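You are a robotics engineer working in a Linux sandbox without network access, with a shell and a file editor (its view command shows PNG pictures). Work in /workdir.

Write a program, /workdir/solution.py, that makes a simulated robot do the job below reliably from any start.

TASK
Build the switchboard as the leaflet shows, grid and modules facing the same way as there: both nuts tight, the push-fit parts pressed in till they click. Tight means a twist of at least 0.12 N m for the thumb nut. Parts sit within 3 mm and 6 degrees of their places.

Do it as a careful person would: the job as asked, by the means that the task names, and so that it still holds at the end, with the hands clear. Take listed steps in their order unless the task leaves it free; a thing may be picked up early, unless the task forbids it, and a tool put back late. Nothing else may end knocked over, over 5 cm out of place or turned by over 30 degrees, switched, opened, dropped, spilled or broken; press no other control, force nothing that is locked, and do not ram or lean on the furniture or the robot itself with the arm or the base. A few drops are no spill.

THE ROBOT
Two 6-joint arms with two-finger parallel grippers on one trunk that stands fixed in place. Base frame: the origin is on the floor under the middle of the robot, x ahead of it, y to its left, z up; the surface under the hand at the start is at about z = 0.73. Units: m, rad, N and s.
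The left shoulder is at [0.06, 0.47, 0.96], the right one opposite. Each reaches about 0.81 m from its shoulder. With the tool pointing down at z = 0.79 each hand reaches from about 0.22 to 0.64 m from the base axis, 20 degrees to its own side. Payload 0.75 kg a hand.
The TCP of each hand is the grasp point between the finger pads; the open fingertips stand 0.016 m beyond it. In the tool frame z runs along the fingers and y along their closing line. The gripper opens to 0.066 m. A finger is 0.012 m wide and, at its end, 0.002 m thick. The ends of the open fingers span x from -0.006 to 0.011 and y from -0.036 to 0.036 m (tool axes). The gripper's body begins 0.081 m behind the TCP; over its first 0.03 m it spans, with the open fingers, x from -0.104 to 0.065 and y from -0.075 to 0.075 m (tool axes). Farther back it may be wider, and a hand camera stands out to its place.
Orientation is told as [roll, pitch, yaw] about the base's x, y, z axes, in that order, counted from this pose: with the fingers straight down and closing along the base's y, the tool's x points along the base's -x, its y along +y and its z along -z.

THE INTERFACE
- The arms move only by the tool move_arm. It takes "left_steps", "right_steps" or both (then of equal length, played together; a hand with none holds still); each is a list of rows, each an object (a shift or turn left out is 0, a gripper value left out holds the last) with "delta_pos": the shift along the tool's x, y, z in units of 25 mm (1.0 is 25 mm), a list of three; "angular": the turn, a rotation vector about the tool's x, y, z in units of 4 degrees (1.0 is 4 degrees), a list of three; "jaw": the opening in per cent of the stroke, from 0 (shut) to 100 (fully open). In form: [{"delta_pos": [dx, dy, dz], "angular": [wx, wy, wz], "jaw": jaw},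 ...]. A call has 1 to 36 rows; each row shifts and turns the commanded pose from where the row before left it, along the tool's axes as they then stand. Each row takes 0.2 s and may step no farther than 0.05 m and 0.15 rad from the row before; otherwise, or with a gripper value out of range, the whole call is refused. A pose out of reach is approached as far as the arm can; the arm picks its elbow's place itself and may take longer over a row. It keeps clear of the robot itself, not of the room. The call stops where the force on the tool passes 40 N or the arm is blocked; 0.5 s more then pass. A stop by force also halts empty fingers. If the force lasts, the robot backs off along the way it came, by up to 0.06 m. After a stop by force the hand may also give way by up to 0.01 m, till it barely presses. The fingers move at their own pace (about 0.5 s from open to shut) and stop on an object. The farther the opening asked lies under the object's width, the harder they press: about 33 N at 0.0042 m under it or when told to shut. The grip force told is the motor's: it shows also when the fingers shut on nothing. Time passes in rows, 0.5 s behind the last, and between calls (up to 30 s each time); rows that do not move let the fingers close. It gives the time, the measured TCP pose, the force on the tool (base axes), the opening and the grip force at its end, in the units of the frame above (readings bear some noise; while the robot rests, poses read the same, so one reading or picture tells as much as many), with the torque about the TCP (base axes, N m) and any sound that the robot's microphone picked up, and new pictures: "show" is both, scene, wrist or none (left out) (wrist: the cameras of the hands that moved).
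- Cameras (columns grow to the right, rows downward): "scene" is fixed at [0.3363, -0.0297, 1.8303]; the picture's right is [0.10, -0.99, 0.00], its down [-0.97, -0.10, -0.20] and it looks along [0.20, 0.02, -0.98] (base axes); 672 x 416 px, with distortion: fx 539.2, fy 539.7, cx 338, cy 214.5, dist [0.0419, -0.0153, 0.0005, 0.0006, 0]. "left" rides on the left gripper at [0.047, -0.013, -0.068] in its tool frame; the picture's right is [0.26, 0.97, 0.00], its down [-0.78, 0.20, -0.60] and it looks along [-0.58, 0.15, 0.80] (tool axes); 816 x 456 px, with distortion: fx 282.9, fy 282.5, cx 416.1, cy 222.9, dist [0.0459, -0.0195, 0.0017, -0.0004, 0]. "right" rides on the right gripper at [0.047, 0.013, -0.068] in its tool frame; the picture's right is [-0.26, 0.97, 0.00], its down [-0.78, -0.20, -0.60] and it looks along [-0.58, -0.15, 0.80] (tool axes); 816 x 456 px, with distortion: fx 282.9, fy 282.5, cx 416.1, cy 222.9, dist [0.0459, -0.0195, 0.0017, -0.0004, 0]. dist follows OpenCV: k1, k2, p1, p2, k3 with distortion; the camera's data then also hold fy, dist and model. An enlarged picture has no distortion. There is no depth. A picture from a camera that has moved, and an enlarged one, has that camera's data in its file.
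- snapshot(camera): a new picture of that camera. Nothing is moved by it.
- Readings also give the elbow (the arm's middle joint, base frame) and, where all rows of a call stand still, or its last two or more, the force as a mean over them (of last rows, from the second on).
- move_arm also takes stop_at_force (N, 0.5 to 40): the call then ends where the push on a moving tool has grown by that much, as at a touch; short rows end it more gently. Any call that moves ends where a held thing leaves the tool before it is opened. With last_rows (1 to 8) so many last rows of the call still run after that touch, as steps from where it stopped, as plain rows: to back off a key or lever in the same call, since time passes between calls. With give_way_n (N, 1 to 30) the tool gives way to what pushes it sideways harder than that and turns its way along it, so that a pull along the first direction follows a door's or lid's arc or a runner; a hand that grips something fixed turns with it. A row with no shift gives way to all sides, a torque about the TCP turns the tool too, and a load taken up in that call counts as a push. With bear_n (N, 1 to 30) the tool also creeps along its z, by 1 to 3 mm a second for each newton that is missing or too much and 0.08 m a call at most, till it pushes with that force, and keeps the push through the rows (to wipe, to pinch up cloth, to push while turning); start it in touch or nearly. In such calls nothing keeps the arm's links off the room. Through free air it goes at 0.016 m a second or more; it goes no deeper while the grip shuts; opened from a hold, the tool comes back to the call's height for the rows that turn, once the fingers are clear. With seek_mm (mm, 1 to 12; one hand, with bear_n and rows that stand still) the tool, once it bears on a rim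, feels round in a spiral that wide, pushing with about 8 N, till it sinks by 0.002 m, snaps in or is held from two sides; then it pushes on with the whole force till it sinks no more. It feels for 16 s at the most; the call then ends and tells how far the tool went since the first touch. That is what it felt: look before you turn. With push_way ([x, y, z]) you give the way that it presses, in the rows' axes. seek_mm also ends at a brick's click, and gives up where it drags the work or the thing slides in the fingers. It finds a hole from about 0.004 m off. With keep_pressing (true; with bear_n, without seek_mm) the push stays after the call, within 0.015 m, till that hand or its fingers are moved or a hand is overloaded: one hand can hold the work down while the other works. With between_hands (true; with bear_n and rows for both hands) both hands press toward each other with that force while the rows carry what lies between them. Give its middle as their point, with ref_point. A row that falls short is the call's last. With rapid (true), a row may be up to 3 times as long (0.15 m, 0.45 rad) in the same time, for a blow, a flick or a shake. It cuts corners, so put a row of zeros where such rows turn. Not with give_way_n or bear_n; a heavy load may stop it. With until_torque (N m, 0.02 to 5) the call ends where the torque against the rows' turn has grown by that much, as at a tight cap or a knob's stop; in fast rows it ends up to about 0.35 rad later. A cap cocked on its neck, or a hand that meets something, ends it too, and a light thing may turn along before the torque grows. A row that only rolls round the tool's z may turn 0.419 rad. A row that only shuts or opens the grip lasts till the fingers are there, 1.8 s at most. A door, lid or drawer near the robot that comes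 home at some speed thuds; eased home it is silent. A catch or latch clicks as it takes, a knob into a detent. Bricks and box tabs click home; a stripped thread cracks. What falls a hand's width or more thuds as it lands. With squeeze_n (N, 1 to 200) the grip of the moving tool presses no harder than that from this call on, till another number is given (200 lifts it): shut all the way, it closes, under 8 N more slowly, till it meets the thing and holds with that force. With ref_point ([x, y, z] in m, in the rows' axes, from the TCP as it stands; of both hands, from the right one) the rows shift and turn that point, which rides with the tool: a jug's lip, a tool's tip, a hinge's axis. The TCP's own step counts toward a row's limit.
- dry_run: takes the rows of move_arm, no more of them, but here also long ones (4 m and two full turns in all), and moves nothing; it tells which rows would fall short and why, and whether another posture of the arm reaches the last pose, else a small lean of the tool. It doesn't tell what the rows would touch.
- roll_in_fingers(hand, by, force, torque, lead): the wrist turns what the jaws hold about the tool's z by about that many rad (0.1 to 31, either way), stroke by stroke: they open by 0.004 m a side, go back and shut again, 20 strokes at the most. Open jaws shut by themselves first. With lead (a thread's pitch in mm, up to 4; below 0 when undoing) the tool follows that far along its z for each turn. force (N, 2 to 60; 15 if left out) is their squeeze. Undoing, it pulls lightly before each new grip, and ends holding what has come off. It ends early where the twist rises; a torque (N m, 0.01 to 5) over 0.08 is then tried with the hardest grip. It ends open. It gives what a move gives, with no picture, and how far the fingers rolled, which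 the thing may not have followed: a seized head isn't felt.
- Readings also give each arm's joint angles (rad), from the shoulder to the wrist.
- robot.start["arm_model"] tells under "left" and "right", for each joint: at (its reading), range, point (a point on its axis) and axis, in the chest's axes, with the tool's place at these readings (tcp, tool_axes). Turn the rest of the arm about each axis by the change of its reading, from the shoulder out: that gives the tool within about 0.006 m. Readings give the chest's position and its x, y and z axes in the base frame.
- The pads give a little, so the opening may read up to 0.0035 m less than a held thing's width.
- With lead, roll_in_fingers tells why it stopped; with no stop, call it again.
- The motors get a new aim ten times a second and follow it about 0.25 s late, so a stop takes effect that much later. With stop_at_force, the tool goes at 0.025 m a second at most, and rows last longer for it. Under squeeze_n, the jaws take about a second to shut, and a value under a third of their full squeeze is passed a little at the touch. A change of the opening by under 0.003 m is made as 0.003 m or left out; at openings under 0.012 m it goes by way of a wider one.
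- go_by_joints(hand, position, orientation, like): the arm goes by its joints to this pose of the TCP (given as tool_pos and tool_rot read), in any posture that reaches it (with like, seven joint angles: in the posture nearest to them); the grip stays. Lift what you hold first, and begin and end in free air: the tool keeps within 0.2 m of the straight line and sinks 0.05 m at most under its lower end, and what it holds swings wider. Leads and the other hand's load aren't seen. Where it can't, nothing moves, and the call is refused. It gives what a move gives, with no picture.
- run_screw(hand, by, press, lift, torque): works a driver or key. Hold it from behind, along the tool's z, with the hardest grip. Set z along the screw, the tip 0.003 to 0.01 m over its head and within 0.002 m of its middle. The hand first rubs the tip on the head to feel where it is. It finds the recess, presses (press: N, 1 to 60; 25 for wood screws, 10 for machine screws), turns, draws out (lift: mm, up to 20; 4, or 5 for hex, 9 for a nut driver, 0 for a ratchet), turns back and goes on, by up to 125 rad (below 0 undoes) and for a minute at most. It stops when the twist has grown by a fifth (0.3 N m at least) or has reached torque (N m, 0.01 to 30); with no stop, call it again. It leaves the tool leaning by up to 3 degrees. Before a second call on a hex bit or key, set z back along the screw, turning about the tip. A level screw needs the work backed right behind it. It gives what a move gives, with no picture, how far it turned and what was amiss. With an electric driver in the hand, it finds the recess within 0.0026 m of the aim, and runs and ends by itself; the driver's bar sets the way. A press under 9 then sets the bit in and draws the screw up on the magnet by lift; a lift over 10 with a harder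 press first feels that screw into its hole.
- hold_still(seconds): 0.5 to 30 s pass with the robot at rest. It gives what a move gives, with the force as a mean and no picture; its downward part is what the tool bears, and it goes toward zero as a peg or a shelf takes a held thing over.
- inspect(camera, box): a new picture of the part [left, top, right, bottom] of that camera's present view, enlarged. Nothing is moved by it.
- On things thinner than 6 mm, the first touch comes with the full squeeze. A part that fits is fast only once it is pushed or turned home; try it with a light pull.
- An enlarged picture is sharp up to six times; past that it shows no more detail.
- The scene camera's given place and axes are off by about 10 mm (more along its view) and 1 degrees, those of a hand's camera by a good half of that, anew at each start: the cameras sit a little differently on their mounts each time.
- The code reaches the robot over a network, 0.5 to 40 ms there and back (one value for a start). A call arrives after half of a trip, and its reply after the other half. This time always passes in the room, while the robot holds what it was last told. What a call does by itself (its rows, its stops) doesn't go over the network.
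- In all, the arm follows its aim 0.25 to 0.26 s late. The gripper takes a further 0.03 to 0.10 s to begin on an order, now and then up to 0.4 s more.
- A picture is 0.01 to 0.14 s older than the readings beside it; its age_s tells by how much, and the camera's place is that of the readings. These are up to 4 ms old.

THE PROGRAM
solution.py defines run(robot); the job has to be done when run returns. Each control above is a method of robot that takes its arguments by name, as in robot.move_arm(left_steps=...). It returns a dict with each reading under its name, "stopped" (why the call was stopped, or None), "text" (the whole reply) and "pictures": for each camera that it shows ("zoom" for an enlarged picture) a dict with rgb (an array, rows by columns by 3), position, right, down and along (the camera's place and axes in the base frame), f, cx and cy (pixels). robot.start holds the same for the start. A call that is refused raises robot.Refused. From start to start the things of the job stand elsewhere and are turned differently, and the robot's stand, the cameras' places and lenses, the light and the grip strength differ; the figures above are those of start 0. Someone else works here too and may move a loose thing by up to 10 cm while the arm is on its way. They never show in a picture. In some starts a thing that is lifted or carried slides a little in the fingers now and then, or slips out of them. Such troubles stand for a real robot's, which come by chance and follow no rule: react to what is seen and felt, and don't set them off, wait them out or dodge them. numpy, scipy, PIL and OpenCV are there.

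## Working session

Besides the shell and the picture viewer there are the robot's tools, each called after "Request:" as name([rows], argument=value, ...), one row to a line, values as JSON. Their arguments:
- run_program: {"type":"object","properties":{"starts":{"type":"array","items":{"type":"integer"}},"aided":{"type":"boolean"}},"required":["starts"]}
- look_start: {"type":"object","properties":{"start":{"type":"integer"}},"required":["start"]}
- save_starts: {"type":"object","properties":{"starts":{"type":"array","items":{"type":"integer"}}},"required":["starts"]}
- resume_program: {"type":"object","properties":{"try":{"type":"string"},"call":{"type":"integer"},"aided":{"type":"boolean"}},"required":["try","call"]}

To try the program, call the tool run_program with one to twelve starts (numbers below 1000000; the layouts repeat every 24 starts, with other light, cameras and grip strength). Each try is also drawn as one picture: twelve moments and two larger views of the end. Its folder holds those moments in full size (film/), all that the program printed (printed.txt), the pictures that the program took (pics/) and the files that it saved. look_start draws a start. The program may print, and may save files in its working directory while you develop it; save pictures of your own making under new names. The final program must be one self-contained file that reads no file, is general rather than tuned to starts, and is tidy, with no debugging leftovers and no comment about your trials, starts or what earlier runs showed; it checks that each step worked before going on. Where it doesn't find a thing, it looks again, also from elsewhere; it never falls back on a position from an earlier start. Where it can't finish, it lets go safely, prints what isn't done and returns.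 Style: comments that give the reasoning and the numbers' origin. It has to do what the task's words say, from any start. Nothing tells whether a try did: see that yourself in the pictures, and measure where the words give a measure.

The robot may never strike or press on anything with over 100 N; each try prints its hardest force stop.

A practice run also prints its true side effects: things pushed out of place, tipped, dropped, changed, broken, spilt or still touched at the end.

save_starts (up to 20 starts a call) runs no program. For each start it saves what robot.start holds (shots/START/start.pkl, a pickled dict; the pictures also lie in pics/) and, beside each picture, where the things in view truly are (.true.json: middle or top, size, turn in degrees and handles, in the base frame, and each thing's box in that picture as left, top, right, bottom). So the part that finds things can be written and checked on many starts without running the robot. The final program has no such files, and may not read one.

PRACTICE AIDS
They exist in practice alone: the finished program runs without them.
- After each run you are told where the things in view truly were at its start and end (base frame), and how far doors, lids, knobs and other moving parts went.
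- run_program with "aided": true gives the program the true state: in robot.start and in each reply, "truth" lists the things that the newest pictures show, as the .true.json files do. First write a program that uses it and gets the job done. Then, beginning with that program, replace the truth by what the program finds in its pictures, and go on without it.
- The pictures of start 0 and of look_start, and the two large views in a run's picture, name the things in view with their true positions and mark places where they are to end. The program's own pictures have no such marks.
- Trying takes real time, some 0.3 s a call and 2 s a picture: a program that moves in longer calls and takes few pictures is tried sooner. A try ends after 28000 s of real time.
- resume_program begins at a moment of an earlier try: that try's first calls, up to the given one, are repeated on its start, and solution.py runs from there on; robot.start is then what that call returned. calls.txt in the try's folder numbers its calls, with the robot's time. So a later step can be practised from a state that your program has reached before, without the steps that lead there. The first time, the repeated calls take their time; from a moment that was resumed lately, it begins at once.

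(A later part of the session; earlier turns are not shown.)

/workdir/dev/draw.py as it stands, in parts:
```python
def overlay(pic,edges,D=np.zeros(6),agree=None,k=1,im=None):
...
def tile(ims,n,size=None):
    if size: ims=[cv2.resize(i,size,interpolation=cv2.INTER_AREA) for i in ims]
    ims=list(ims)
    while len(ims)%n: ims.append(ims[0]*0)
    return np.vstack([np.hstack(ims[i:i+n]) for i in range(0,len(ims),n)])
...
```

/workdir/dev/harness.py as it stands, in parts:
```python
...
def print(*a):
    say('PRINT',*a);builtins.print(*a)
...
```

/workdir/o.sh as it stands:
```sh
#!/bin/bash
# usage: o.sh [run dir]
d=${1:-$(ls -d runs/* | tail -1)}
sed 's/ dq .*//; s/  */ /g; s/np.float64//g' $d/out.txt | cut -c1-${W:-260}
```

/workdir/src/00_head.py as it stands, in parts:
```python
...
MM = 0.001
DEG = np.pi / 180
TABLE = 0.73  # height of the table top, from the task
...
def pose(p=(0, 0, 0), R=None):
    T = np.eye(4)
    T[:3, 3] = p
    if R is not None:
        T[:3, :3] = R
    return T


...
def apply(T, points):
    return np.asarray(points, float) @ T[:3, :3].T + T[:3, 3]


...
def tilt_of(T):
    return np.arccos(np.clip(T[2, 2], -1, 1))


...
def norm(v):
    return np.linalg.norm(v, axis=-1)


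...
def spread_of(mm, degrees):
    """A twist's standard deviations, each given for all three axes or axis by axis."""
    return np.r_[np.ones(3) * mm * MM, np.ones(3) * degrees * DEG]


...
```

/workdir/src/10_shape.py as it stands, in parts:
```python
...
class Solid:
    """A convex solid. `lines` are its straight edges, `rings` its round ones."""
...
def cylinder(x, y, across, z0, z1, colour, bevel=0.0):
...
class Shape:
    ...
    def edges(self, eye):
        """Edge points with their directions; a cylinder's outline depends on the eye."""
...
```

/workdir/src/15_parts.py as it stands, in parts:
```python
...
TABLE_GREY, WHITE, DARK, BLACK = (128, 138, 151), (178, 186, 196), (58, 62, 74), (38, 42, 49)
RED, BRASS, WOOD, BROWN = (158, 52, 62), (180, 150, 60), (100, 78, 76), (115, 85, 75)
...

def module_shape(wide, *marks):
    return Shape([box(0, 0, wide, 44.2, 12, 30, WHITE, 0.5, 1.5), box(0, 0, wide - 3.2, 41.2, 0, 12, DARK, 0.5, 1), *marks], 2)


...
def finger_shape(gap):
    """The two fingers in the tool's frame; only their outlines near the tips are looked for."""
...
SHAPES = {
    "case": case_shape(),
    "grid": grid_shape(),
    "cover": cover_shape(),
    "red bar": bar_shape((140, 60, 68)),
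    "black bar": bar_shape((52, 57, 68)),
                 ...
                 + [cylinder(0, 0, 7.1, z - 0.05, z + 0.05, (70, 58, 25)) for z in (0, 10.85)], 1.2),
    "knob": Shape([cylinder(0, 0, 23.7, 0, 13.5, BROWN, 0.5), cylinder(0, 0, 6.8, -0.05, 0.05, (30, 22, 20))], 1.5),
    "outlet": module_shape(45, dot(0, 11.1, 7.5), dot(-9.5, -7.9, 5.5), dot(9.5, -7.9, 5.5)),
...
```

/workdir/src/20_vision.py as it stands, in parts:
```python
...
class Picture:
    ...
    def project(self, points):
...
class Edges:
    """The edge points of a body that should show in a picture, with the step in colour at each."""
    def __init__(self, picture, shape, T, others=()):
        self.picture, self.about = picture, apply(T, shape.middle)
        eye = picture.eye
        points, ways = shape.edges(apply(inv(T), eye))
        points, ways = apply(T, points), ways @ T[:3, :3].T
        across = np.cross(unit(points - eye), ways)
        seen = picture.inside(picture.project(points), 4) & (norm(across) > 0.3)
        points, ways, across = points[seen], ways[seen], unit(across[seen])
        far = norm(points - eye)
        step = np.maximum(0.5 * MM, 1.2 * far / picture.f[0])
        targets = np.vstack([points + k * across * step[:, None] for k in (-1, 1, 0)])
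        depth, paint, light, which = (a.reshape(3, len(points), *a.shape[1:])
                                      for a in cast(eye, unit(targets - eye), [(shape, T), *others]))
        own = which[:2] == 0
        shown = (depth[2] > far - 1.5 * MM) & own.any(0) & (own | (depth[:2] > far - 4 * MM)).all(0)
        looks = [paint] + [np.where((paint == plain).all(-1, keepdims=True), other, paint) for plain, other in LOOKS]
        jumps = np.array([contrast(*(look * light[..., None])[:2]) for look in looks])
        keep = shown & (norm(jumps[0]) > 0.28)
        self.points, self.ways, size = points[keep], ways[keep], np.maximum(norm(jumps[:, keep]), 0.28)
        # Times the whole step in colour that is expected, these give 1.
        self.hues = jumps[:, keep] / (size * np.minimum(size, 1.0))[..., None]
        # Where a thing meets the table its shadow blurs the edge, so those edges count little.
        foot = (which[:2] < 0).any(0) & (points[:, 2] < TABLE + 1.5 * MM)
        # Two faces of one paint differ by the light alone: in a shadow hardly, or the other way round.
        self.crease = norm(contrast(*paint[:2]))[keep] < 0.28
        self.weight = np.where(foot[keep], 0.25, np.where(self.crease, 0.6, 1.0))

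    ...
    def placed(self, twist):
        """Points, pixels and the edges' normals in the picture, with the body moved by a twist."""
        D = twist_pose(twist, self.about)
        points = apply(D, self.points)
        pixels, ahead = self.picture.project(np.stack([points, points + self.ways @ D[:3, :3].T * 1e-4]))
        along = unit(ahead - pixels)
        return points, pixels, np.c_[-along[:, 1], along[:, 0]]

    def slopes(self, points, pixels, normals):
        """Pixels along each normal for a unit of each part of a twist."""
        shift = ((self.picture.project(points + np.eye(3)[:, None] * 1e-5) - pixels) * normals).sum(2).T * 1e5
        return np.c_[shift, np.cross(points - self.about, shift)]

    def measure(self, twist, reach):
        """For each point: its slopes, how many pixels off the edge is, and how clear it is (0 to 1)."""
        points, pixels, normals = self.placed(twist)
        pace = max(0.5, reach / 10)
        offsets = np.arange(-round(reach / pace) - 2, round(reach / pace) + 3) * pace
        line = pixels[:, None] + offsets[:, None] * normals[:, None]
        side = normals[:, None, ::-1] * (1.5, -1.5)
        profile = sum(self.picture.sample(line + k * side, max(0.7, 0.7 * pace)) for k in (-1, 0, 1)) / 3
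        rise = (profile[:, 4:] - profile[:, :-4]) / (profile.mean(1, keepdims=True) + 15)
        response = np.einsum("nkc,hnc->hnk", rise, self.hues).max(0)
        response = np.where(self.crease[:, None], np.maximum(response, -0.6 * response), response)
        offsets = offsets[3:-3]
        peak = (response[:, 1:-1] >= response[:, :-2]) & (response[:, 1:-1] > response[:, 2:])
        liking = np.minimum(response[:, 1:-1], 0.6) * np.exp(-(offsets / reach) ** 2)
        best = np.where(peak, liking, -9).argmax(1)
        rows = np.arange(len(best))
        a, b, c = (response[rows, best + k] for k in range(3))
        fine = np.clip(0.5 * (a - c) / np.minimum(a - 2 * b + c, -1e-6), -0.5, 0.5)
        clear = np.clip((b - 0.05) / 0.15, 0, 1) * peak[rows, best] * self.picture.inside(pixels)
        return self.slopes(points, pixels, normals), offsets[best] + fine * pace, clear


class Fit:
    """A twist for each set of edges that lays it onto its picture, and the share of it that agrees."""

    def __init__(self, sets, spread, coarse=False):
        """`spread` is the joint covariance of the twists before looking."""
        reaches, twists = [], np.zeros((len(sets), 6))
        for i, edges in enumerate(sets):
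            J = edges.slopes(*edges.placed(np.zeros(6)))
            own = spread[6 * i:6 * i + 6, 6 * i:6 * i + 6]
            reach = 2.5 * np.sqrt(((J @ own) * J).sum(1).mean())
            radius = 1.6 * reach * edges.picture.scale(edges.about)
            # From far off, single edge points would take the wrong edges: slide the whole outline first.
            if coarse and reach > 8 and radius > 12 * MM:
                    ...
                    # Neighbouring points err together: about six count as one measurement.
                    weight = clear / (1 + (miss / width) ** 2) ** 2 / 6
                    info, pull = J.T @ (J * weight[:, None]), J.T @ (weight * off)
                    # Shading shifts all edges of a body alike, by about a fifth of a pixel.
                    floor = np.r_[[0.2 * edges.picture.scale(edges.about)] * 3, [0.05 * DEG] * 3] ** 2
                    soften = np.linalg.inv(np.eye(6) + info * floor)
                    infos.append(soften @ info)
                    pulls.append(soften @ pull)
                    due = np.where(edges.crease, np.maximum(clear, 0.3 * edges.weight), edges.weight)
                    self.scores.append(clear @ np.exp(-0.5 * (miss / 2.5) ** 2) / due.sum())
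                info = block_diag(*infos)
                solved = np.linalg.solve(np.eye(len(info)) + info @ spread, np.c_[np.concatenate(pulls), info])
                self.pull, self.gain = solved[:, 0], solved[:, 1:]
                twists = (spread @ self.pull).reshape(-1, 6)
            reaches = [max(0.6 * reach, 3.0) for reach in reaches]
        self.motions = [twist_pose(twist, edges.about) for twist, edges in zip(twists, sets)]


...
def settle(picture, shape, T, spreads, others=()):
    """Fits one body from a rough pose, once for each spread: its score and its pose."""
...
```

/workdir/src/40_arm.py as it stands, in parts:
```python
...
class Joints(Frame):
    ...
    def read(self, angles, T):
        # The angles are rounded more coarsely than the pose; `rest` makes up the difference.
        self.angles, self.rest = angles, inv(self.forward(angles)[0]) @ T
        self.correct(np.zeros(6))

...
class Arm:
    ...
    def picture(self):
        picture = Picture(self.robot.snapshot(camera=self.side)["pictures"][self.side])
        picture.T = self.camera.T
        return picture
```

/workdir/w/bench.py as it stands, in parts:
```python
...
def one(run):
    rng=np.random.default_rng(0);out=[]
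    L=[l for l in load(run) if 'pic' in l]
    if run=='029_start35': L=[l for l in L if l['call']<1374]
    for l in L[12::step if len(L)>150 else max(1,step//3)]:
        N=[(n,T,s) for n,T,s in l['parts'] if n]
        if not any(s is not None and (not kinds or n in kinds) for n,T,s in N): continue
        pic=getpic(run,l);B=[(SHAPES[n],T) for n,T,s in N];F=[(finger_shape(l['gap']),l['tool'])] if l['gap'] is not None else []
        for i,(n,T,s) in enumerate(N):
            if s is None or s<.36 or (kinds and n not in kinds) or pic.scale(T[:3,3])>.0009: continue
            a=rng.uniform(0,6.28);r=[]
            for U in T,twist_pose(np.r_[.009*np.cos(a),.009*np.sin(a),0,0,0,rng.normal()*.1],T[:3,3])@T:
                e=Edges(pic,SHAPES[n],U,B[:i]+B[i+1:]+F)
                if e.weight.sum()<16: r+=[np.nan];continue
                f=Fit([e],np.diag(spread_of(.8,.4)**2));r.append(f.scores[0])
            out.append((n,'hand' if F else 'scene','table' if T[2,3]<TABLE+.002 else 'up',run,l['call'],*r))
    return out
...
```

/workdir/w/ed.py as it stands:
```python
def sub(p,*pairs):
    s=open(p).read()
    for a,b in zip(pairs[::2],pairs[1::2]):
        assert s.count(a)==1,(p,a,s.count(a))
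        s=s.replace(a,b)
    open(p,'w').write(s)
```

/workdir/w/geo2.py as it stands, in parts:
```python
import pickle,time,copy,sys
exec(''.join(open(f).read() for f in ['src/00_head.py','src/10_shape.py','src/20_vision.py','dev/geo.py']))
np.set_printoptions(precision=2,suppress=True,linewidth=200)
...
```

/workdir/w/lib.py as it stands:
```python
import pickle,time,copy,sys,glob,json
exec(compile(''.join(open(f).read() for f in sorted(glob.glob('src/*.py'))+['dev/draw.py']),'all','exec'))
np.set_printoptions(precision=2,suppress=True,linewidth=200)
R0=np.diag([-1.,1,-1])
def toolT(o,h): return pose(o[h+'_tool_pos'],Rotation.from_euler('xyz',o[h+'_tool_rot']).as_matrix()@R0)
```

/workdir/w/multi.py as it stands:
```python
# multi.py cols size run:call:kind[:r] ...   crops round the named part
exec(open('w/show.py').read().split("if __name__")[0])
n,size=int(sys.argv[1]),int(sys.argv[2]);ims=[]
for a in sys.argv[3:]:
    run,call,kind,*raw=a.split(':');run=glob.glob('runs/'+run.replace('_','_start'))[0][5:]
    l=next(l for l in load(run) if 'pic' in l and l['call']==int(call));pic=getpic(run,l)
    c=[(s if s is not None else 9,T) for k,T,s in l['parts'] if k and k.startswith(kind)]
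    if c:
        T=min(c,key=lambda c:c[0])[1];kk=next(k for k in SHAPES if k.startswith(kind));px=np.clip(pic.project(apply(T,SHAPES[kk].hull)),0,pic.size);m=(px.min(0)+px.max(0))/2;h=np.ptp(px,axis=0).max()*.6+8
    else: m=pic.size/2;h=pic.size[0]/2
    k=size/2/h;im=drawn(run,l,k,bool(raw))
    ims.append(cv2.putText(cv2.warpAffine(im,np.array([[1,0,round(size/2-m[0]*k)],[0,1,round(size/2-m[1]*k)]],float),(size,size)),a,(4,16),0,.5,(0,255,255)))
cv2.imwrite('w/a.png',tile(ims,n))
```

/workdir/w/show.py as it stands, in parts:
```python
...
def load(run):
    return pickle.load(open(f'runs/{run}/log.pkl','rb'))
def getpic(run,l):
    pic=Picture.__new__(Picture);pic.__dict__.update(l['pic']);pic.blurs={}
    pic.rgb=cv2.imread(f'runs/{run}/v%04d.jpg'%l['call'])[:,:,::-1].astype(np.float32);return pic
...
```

```bash
cd /workdir && export OMP_NUM_THREADS=1; python - <<'E'
import pickle
R=pickle.load(open('w/bench.pkl','rb'))
for r in sorted([r for r in R if r[0]=='knob' and r[5]==r[5]],key=lambda r:r[5])[:12]: print(r)
E
python w/multi.py 3 480 029_38:196:knob 029_39:1336:knob 029_33:103:knob 029_35:1373:knob 029_38:626:knob 029_32:847:nut
```

```text
('knob', 'hand', 'table', '029_start38', 196, np.float64(0.44851308307966936), np.float64(0.21009540064365154))
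('knob', 'hand', 'up', '029_start39', 1336, np.float64(0.48218985891858673), np.float64(0.09069141924082347))
('knob', 'hand', 'up', '029_start39', 1227, np.float64(0.5634044171098074), np.float64(0.11708300699009667))
('knob', 'hand', 'up', '029_start39', 1342, np.float64(0.5702774764230539), np.float64(0.12884575369908452))
('knob', 'hand', 'table', '029_start38', 471, np.float64(0.5777055694922589), nan)
('knob', 'hand', 'table', '029_start38', 106, np.float64(0.586977581680441), np.float64(0.06786984239227349))
('knob', 'hand', 'up', '029_start39', 1349, np.float64(0.6051195853433673), np.float64(0.11790651911695658))
('knob', 'hand', 'up', '029_start38', 99, np.float64(0.6103139731287082), np.float64(0.13788374848354423))
('knob', 'hand', 'table', '029_start39', 1234, np.float64(0.6170466872490374), np.float64(0.11329763797863318))
('knob', 'hand', 'table', '029_start38', 258, np.float64(0.6266067203354607), np.float64(0.16310727296747715))
('knob', 'scene', 'table', '029_start38', 626, np.float64(0.6758976706954), np.float64(0.11864874201336516))
('knob', 'scene', 'table', '029_start38', 853, np.float64(0.6761758216541148), np.float64(0.10748671226578886))
```

View /workdir/w/a.png

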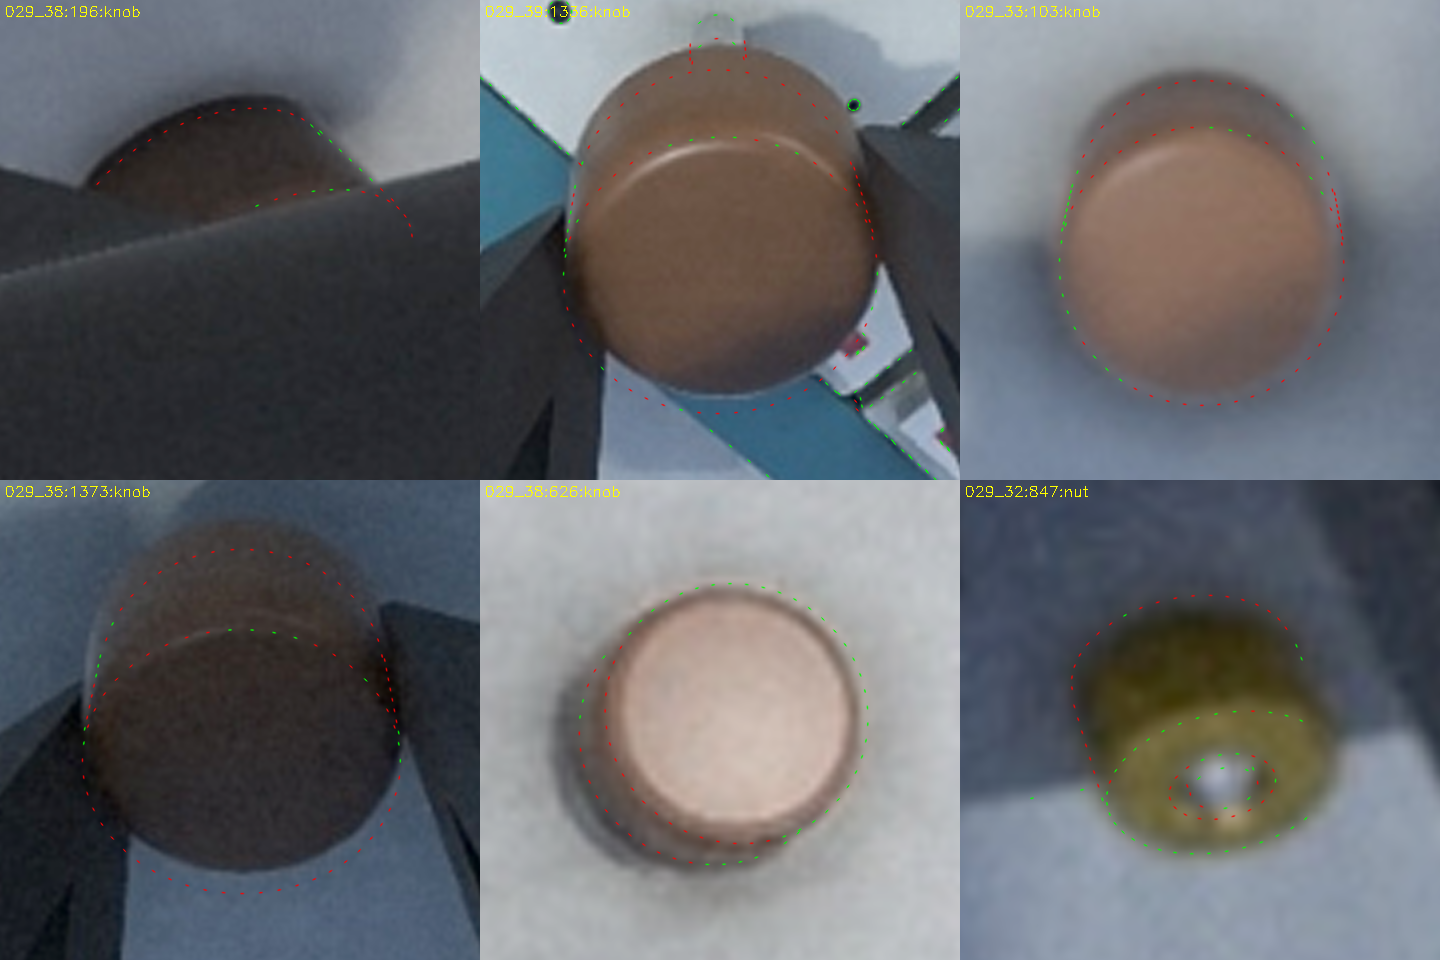

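```bash
cd /workdir && export OMP_NUM_THREADS=1; cat > w/kn.py <<'E'
exec(open('w/show.py').read().split("if __name__")[0])
def knob(d,z,side=(150,115,100)):
    cap=Solid([(r*np.cos(a),r*np.sin(a),h) for a in np.arange(16)*np.pi/8 for r,h in ((d/2,z),(9,14))],BROWN)
    return Shape([cap,cylinder(0,0,d,0,z,side,.3),cylinder(0,0,6.8,-.05,.05,(30,22,20))],1.5)
S=[]
for run in '029_start33','029_start35','029_start38','029_start39','027_start28','026_start28':
    for l in load(run):
        if 'pic' in l and l['gap'] is not None:
            N=[(n,T,s) for n,T,s in l['parts'] if n]
            for i,(n,T,s) in enumerate(N):
                if n=='knob' and s and s>.35 and norm(T[:3,3]-l['tool'][:3,3])<.075 and not(run[-2:]=='35' and l['call']>1374):
                    B=[(SHAPES[n],T) for n,T,s in N];S.append((run,l['call'],getpic(run,l),T,B[:i]+B[i+1:]+[(finger_shape(l['gap']),l['tool'])],l['tool']))
print(len(S))
for d,z in itertools.product((23.4,23.8,24.2),(11.6,12.3,13)):
    sh=knob(d,z);R=[]
    for run,c,pic,T,O,tool in S:
        T=pose(T[:3,3]);s,U=settle(pic,sh,T,[spread_of((1.5,1.5,.3),.1),spread_of((.7,.7,.2),.1)],O)
        s2,V=settle(pic,sh,U,[spread_of(1.5,3)]*2,O)
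        R.append((s,s2,(V-U)[2,3]*1e3,tilt_of(V)/DEG))
    R=np.array(R);print(d,z,R[:,0].min().round(2),R.mean(0))
    if (d,z)==(23.8,12.3): print([(r[-2:],c,int(x*100)) for (r,c,*_),x in zip(S,R[:,0])])
E
python w/kn.py
```

```text
40
23.4 11.6 0.45 [0.69 0.78 1.32 1.84]
23.4 12.3 0.5 [0.72 0.79 0.53 1.64]
23.4 13 0.56 [ 0.76  0.81 -0.25  1.61]
23.8 11.6 0.51 [0.69 0.78 0.15 1.83]
23.8 12.3 0.56 [ 0.72  0.79 -0.6   1.69]
[('33', 103, 70), ('33', 116, 75), ('33', 129, 75), ('33', 142, 71), ('33', 155, 72), ('35', 1357, 76), ('35', 1359, 79), ('35', 1373, 68), ('38', 92, 87), ('38', 94, 81), ('38', 99, 65), ('38', 101, 55), ('38', 106, 80), ('39', 1211, 84), ('39', 1213, 80), ('39', 1227, 58), ('39', 1229, 57), ('39', 1234, 75), ('39', 1321, 83), ('39', 1323, 76), ('39', 1334, 58), ('39', 1336, 59), ('39', 1338, 56), ('39', 1342, 67), ('39', 1346, 58), ('39', 1349, 60), ('39', 1359, 85), ('28', 1263, 75), ('28', 1265, 75), ('28', 1273, 78), ('28', 1275, 69), ('28', 1277, 74), ('28', 1281, 70), ('28', 1285, 72), ('28', 1289, 69), ('28', 1293, 69), ('28', 1297, 70), ('28', 1301, 67), ('28', 1304, 61), ('28', 1314, 84)]
23.8 13 0.49 [ 0.72  0.8  -1.23  1.84]
24.2 11.6 0.54 [ 0.68  0.77 -0.76  2.01]
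24.2 12.3 0.51 [ 0.68  0.78 -1.51  1.89]
24.2 13 0.48 [ 0.67  0.78 -2.13  1.71]
```

```bash
cd /workdir && export OMP_NUM_THREADS=1; sed -i '/^for d,z in/,$d' w/kn.py; cat >> w/kn.py <<'E'
sh=knob(23.6,12.7);ims=[]
for run,c,pic,T,O,tool in S:
    if c in (103,1373,101,1229,1334,1338,1349,1285):
        T=pose(T[:3,3]);s,U=settle(pic,sh,T,[spread_of((1.5,1.5,1),.5),spread_of(.7,.5)],O)
        k=4;im=overlay(pic,Edges(pic,sh,U,O),k=k);m=pic.project(apply(U,sh.middle))
        ims.append(cv2.putText(cv2.warpAffine(im,np.array([[1,0,round(210-m[0]*k)],[0,1,round(240-m[1]*k)]],float),(420,480)),'%d %d'%(c,s*100),(4,16),0,.5,(0,255,255)))
cv2.imwrite('w/a.png',tile(ims,4))
E
python w/kn.py
```

```text
40
```

View /workdir/w/a.png

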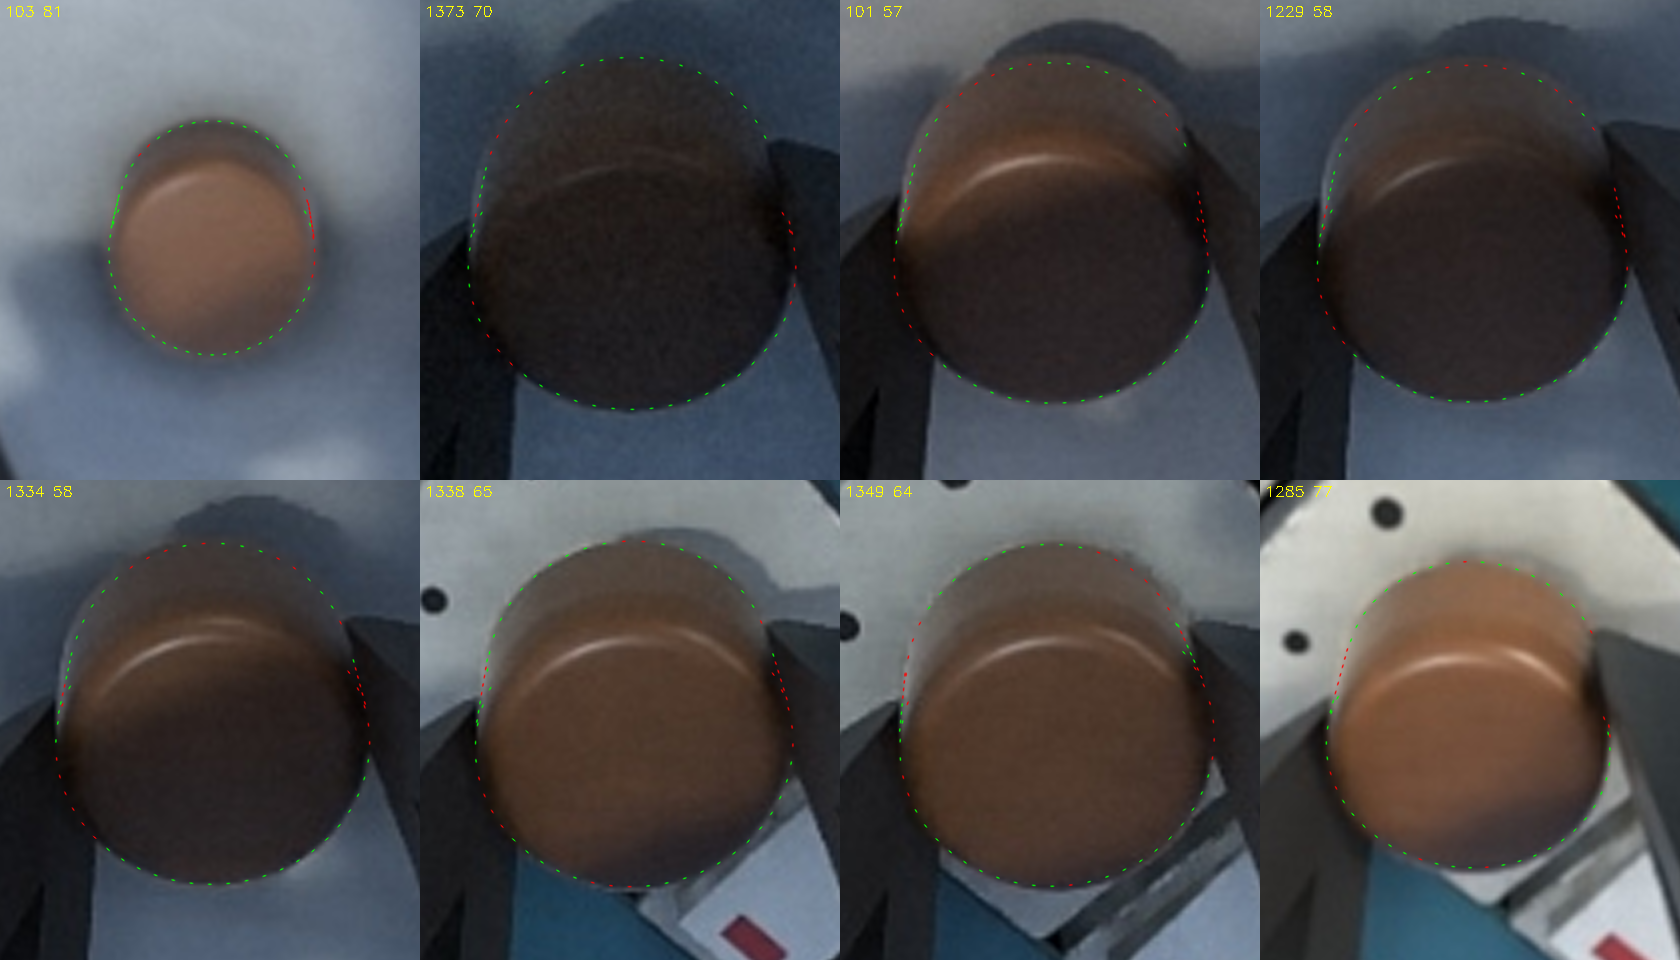

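```bash
cd /workdir && export OMP_NUM_THREADS=1; python - <<'E'
exec(open('/workdir/w/ed.py').read())
sub('src/15_parts.py','''Shape([cylinder(0, 0, 23.7, 0, 13.5, BROWN, 0.5), cylinder(0, 0, 6.8, -0.05, 0.05, (30, 22, 20))], 1.5),''','knob_shape(),',
'''def module_shape(''','''def knob_shape():
    cap = Solid([(r * np.cos(a), r * np.sin(a), z) for a in np.arange(16) * np.pi / 8 for r, z in ((11.9, 12.6), (9, 14))], BROWN)
    # The glossy side mirrors the table, so it looks as bright as the top and only the outline is of use.
    return Shape([cap, cylinder(0, 0, 23.8, 0, 12.6, (150, 115, 100), 0.3), cylinder(0, 0, 6.8, -0.05, 0.05, (30, 22, 20))], 1.5)


def module_shape(''')
sub('src/20_vision.py','''        # Where a thing meets the table its shadow blurs the edge, so those edges count little.
        foot = (which[:2] < 0).any(0) & (points[:, 2] < TABLE + 1.5 * MM)
''','''        # Where a thing meets the table or a finger, shadows blur the edge, so those edges count little.
        foot = (which[:2] < 0).any(0) & (points[:, 2] < TABLE + 1.5 * MM) | (~own & (paint[:2] == BLACK).all(-1)).any(0)
''',
'''                    due = np.where(edges.crease, np.maximum(clear, 0.3 * edges.weight), edges.weight)
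                    self.scores.append(clear @ np.exp(-0.5 * (miss / 2.5) ** 2) / due.sum())
''','''                    self.scores.append(edges.score(clear, miss))
''',
'''        return self.slopes(points, pixels, normals), offsets[best] + fine * pace, clear
''','''        return self.slopes(points, pixels, normals), offsets[best] + fine * pace, clear

    @functools.cached_property
    def facing(self):
        """How much each edge point tells about each of six directions in the picture."""
        angles = np.arange(6) * np.pi / 6
        return (self.placed(np.zeros(6))[2] @ [np.cos(angles), np.sin(angles)]) ** 4

    def score(self, clear, miss):
        """The share of edges that agree. Long edges agree even if slid along, so the worst direction counts too."""
        agree = clear * np.exp(-0.5 * (miss / 2.5) ** 2)
        due = np.where(self.crease, np.maximum(clear, 0.3 * self.weight), self.weight)
        overall = agree.sum() / due.sum()
        return np.sqrt(overall * ((agree @ self.facing + 5 * overall) / (due @ self.facing + 5)).min())
''')
E
sed -i 's/f=Fit(\[e\],np.diag(spread_of(.8,.4)\*\*2))/f=Fit([e],np.diag(spread_of(1.2 if n=="knob" else .8,.4)**2))/' w/bench.py; timeout 550 python w/bench.py 5
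```

```text
black bar hand  table  n  22 true [74 81 85] decoy [17 43 43] 029_start39 210
black bar hand  up     n  51 true [70 77 85] decoy [22 35 40] 026_start28 498
black bar scene table  n  35 true [86 89 92] decoy [13 22 22] 026_start28 53
black bar scene up     n  22 true [34 83 91] decoy [20 31 32] 029_start35 617
case      hand  table  n 151 true [43 63 82] decoy [23 43 69] 027_start28 994
case      scene table  n  70 true [43 65 76] decoy [24 45 58] 029_start35 617
cover     hand  table  n  34 true [25 37 74] decoy [22 64 81] 029_start32 1244
cover     hand  up     n   8 true [41 45 66] decoy [15 36 42] 027_start28 1281
cover     scene table  n  64 true [44 53 88] decoy [13 51 75] 029_start32 829
fuse      hand  table  n  24 true [68 77 87] decoy [11 21 31] 026_start28 100
fuse      hand  up     n  13 true [88 89 91] decoy [14 21 23] 027_start28 1212
fuse      scene table  n  33 true [87 87 92] decoy [12 31 35] 027_start28 1129
fuse      scene up     n   6 true [84 86 94] decoy [ 9 27 31] 027_start28 1168
grid      hand  table  n  24 true [59 63 79] decoy [22 48 58] 029_start35 323
grid      hand  up     n 119 true [61 71 80] decoy [25 42 53] 029_start32 983
grid      scene table  n  52 true [51 53 71] decoy [19 34 51] 029_start39 76
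grid      scene up     n  24 true [71 76 80] decoy [24 33 72] 029_start35 617
knob      hand  table  n  35 true [59 75 85] decoy [ 5 22 41] 029_start38 196
knob      hand  up     n   3 true [58 59 67] decoy [ 9 11 11] 029_start39 1338
knob      scene table  n  66 true [83 85 93] decoy [ 5 16 24] 029_start38 787
nut       hand  table  n  62 true [47 72 80] decoy [10 25 35] 026_start28 140
nut       hand  up     n 117 true [49 56 69] decoy [13 25 43] 027_start28 1143
nut       scene table  n  72 true [76 78 82] decoy [11 24 31] 029_start33 51
nut       scene up     n  37 true [55 59 69] decoy [16 31 32] 029_start35 643
outlet    hand  table  n  63 true [58 79 90] decoy [ 8 32 54] 029_start34 745
outlet    hand  up     n  83 true [54 69 95] decoy [10 34 81] 029_start34 285
outlet    scene table  n  85 true [37 91 95] decoy [ 4 21 48] 029_start38 328
outlet    scene up     n  31 true [94 95 97] decoy [ 4 17 21] 027_start28 1018
pilot     hand  table  n  40 true [48 49 88] decoy [14 28 41] 029_start33 74
pilot     hand  up     n  18 true [60 63 73] decoy [17 38 47] 029_start32 1147
pilot     scene table  n  61 true [89 90 92] decoy [ 9 28 46] 029_start34 700
pilot     scene up     n   5 true [86 86 93] decoy [17 32 32] 027_start28 1168
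red bar   hand  table  n  20 true [61 63 82] decoy [14 38 51] 029_start33 129
red bar   hand  up     n  66 true [69 81 87] decoy [23 37 41] 029_start35 680
red bar   scene table  n  31 true [72 87 88] decoy [10 20 24] 029_start39 184
red bar   scene up     n  30 true [73 80 89] decoy [20 36 41] 029_start35 617
regulator hand  table  n  40 true [35 63 90] decoy [11 23 37] 029_start32 169
regulator hand  up     n  38 true [59 63 85] decoy [13 27 32] 027_start28 994
regulator scene table  n  66 true [90 90 95] decoy [ 8 30 40] 029_start32 829
regulator scene up     n  11 true [86 87 93] decoy [14 26 32] 029_start35 1082
switch    hand  table  n 145 true [39 66 88] decoy [15 31 72] 029_start32 628
switch    hand  up     n  92 true [58 69 93] decoy [16 47 62] 029_start34 310
switch    scene table  n 238 true [81 83 93] decoy [13 33 51] 029_start38 1467
switch    scene up     n  30 true [87 90 96] decoy [18 36 42] 027_start28 930
```

```bash
cd /workdir && export OMP_NUM_THREADS=1; W=170 ./o.sh runs/029_start32 | grep -E 'cov:|search' | head -20 | sed -E 's/ (cas|gri|out|swi|reg|red|bla|nut|kno):[0-9]+//g'; python w/multi.py 3 520 029_39:76:grid 029_32:169:regu 029_32:628:switch
```

```text
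 26 8.1 ## search ['case', 'grid', 'cover', 'outlet', 'outlet', 'regulator', 'switch', 'switch', 'switch', 'switch', 'pilot', 'fuse', 'red bar', 'black bar', 'knob', 'nut
 27 8.1 look [-2.6 -2.4 3.7 0.4 -0.3 -0.1] cov:79 pil:89
 40 29.2 look [-0.7 1.1 0.1 -0.1 -0.1 -0.2] cov:50 pil:82 fus:76
 46 38.9 look [-1.1 -7.6 0.8 -1. 2.4 -0.6] cov:41 pil:25 fus:78
 48 43.1 look [ 0.3 -0.3 0.2 0.2 0.2 0.1] cov:54 pil:92 fus:92
 51 47.6 look [-0.3 -0.2 -0.2 0. -0. -0. ] cov:78 pil:88
 60 53.4 look [-0.8 -0.7 0.2 0. 0.1 0. ] cov:59 pil:74 fus:90
 83 77.4 look [-0.3 -0. -0.1 0. -0. 0. ] cov:79 pil:89
 91 83.3 look [-0.3 0. -0. 0.1 -0. 0. ] cov:65 pil:78 fus:80
 93 84.9 look [-0.1 -0.1 -0.1 -0. -0. -0. ] cov:63
 114 107.0 look [-0.1 -0. -0.1 0. -0. 0. ] cov:78 pil:89
 149 147.1 look [-0.1 0. -0.1 -0. -0. 0. ] cov:79 pil:89
 177 183.0 look [-0.1 0. -0. -0. -0. 0. ] cov:79 pil:89
 184 188.9 look [-0.2 0.1 0.5 0. -0. 0. ] cov:69 pil:88 fus:75
 200 211.4 look [ 0.3 -0.2 0.1 0. 0. -0. ] cov:68 pil:98
 237 245.1 look [ 0.1 -0.1 0.2 0. 0. -0. ] cov:40 pil:88 fus:78
 242 249.5 look [ 0.2 -0.1 0. 0. 0. -0. ] cov:69
 244 249.5 look [ 0.1 0. 0. -0. 0. -0. ] cov:66 pil:91 fus:93
 308 307.3 look [ 0.1 -0.1 0. 0. 0. -0. ] cov:69
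 310 307.3 look [ 0. 0. 0. -0. 0. -0.] cov:67 pil:91 fus:92
```

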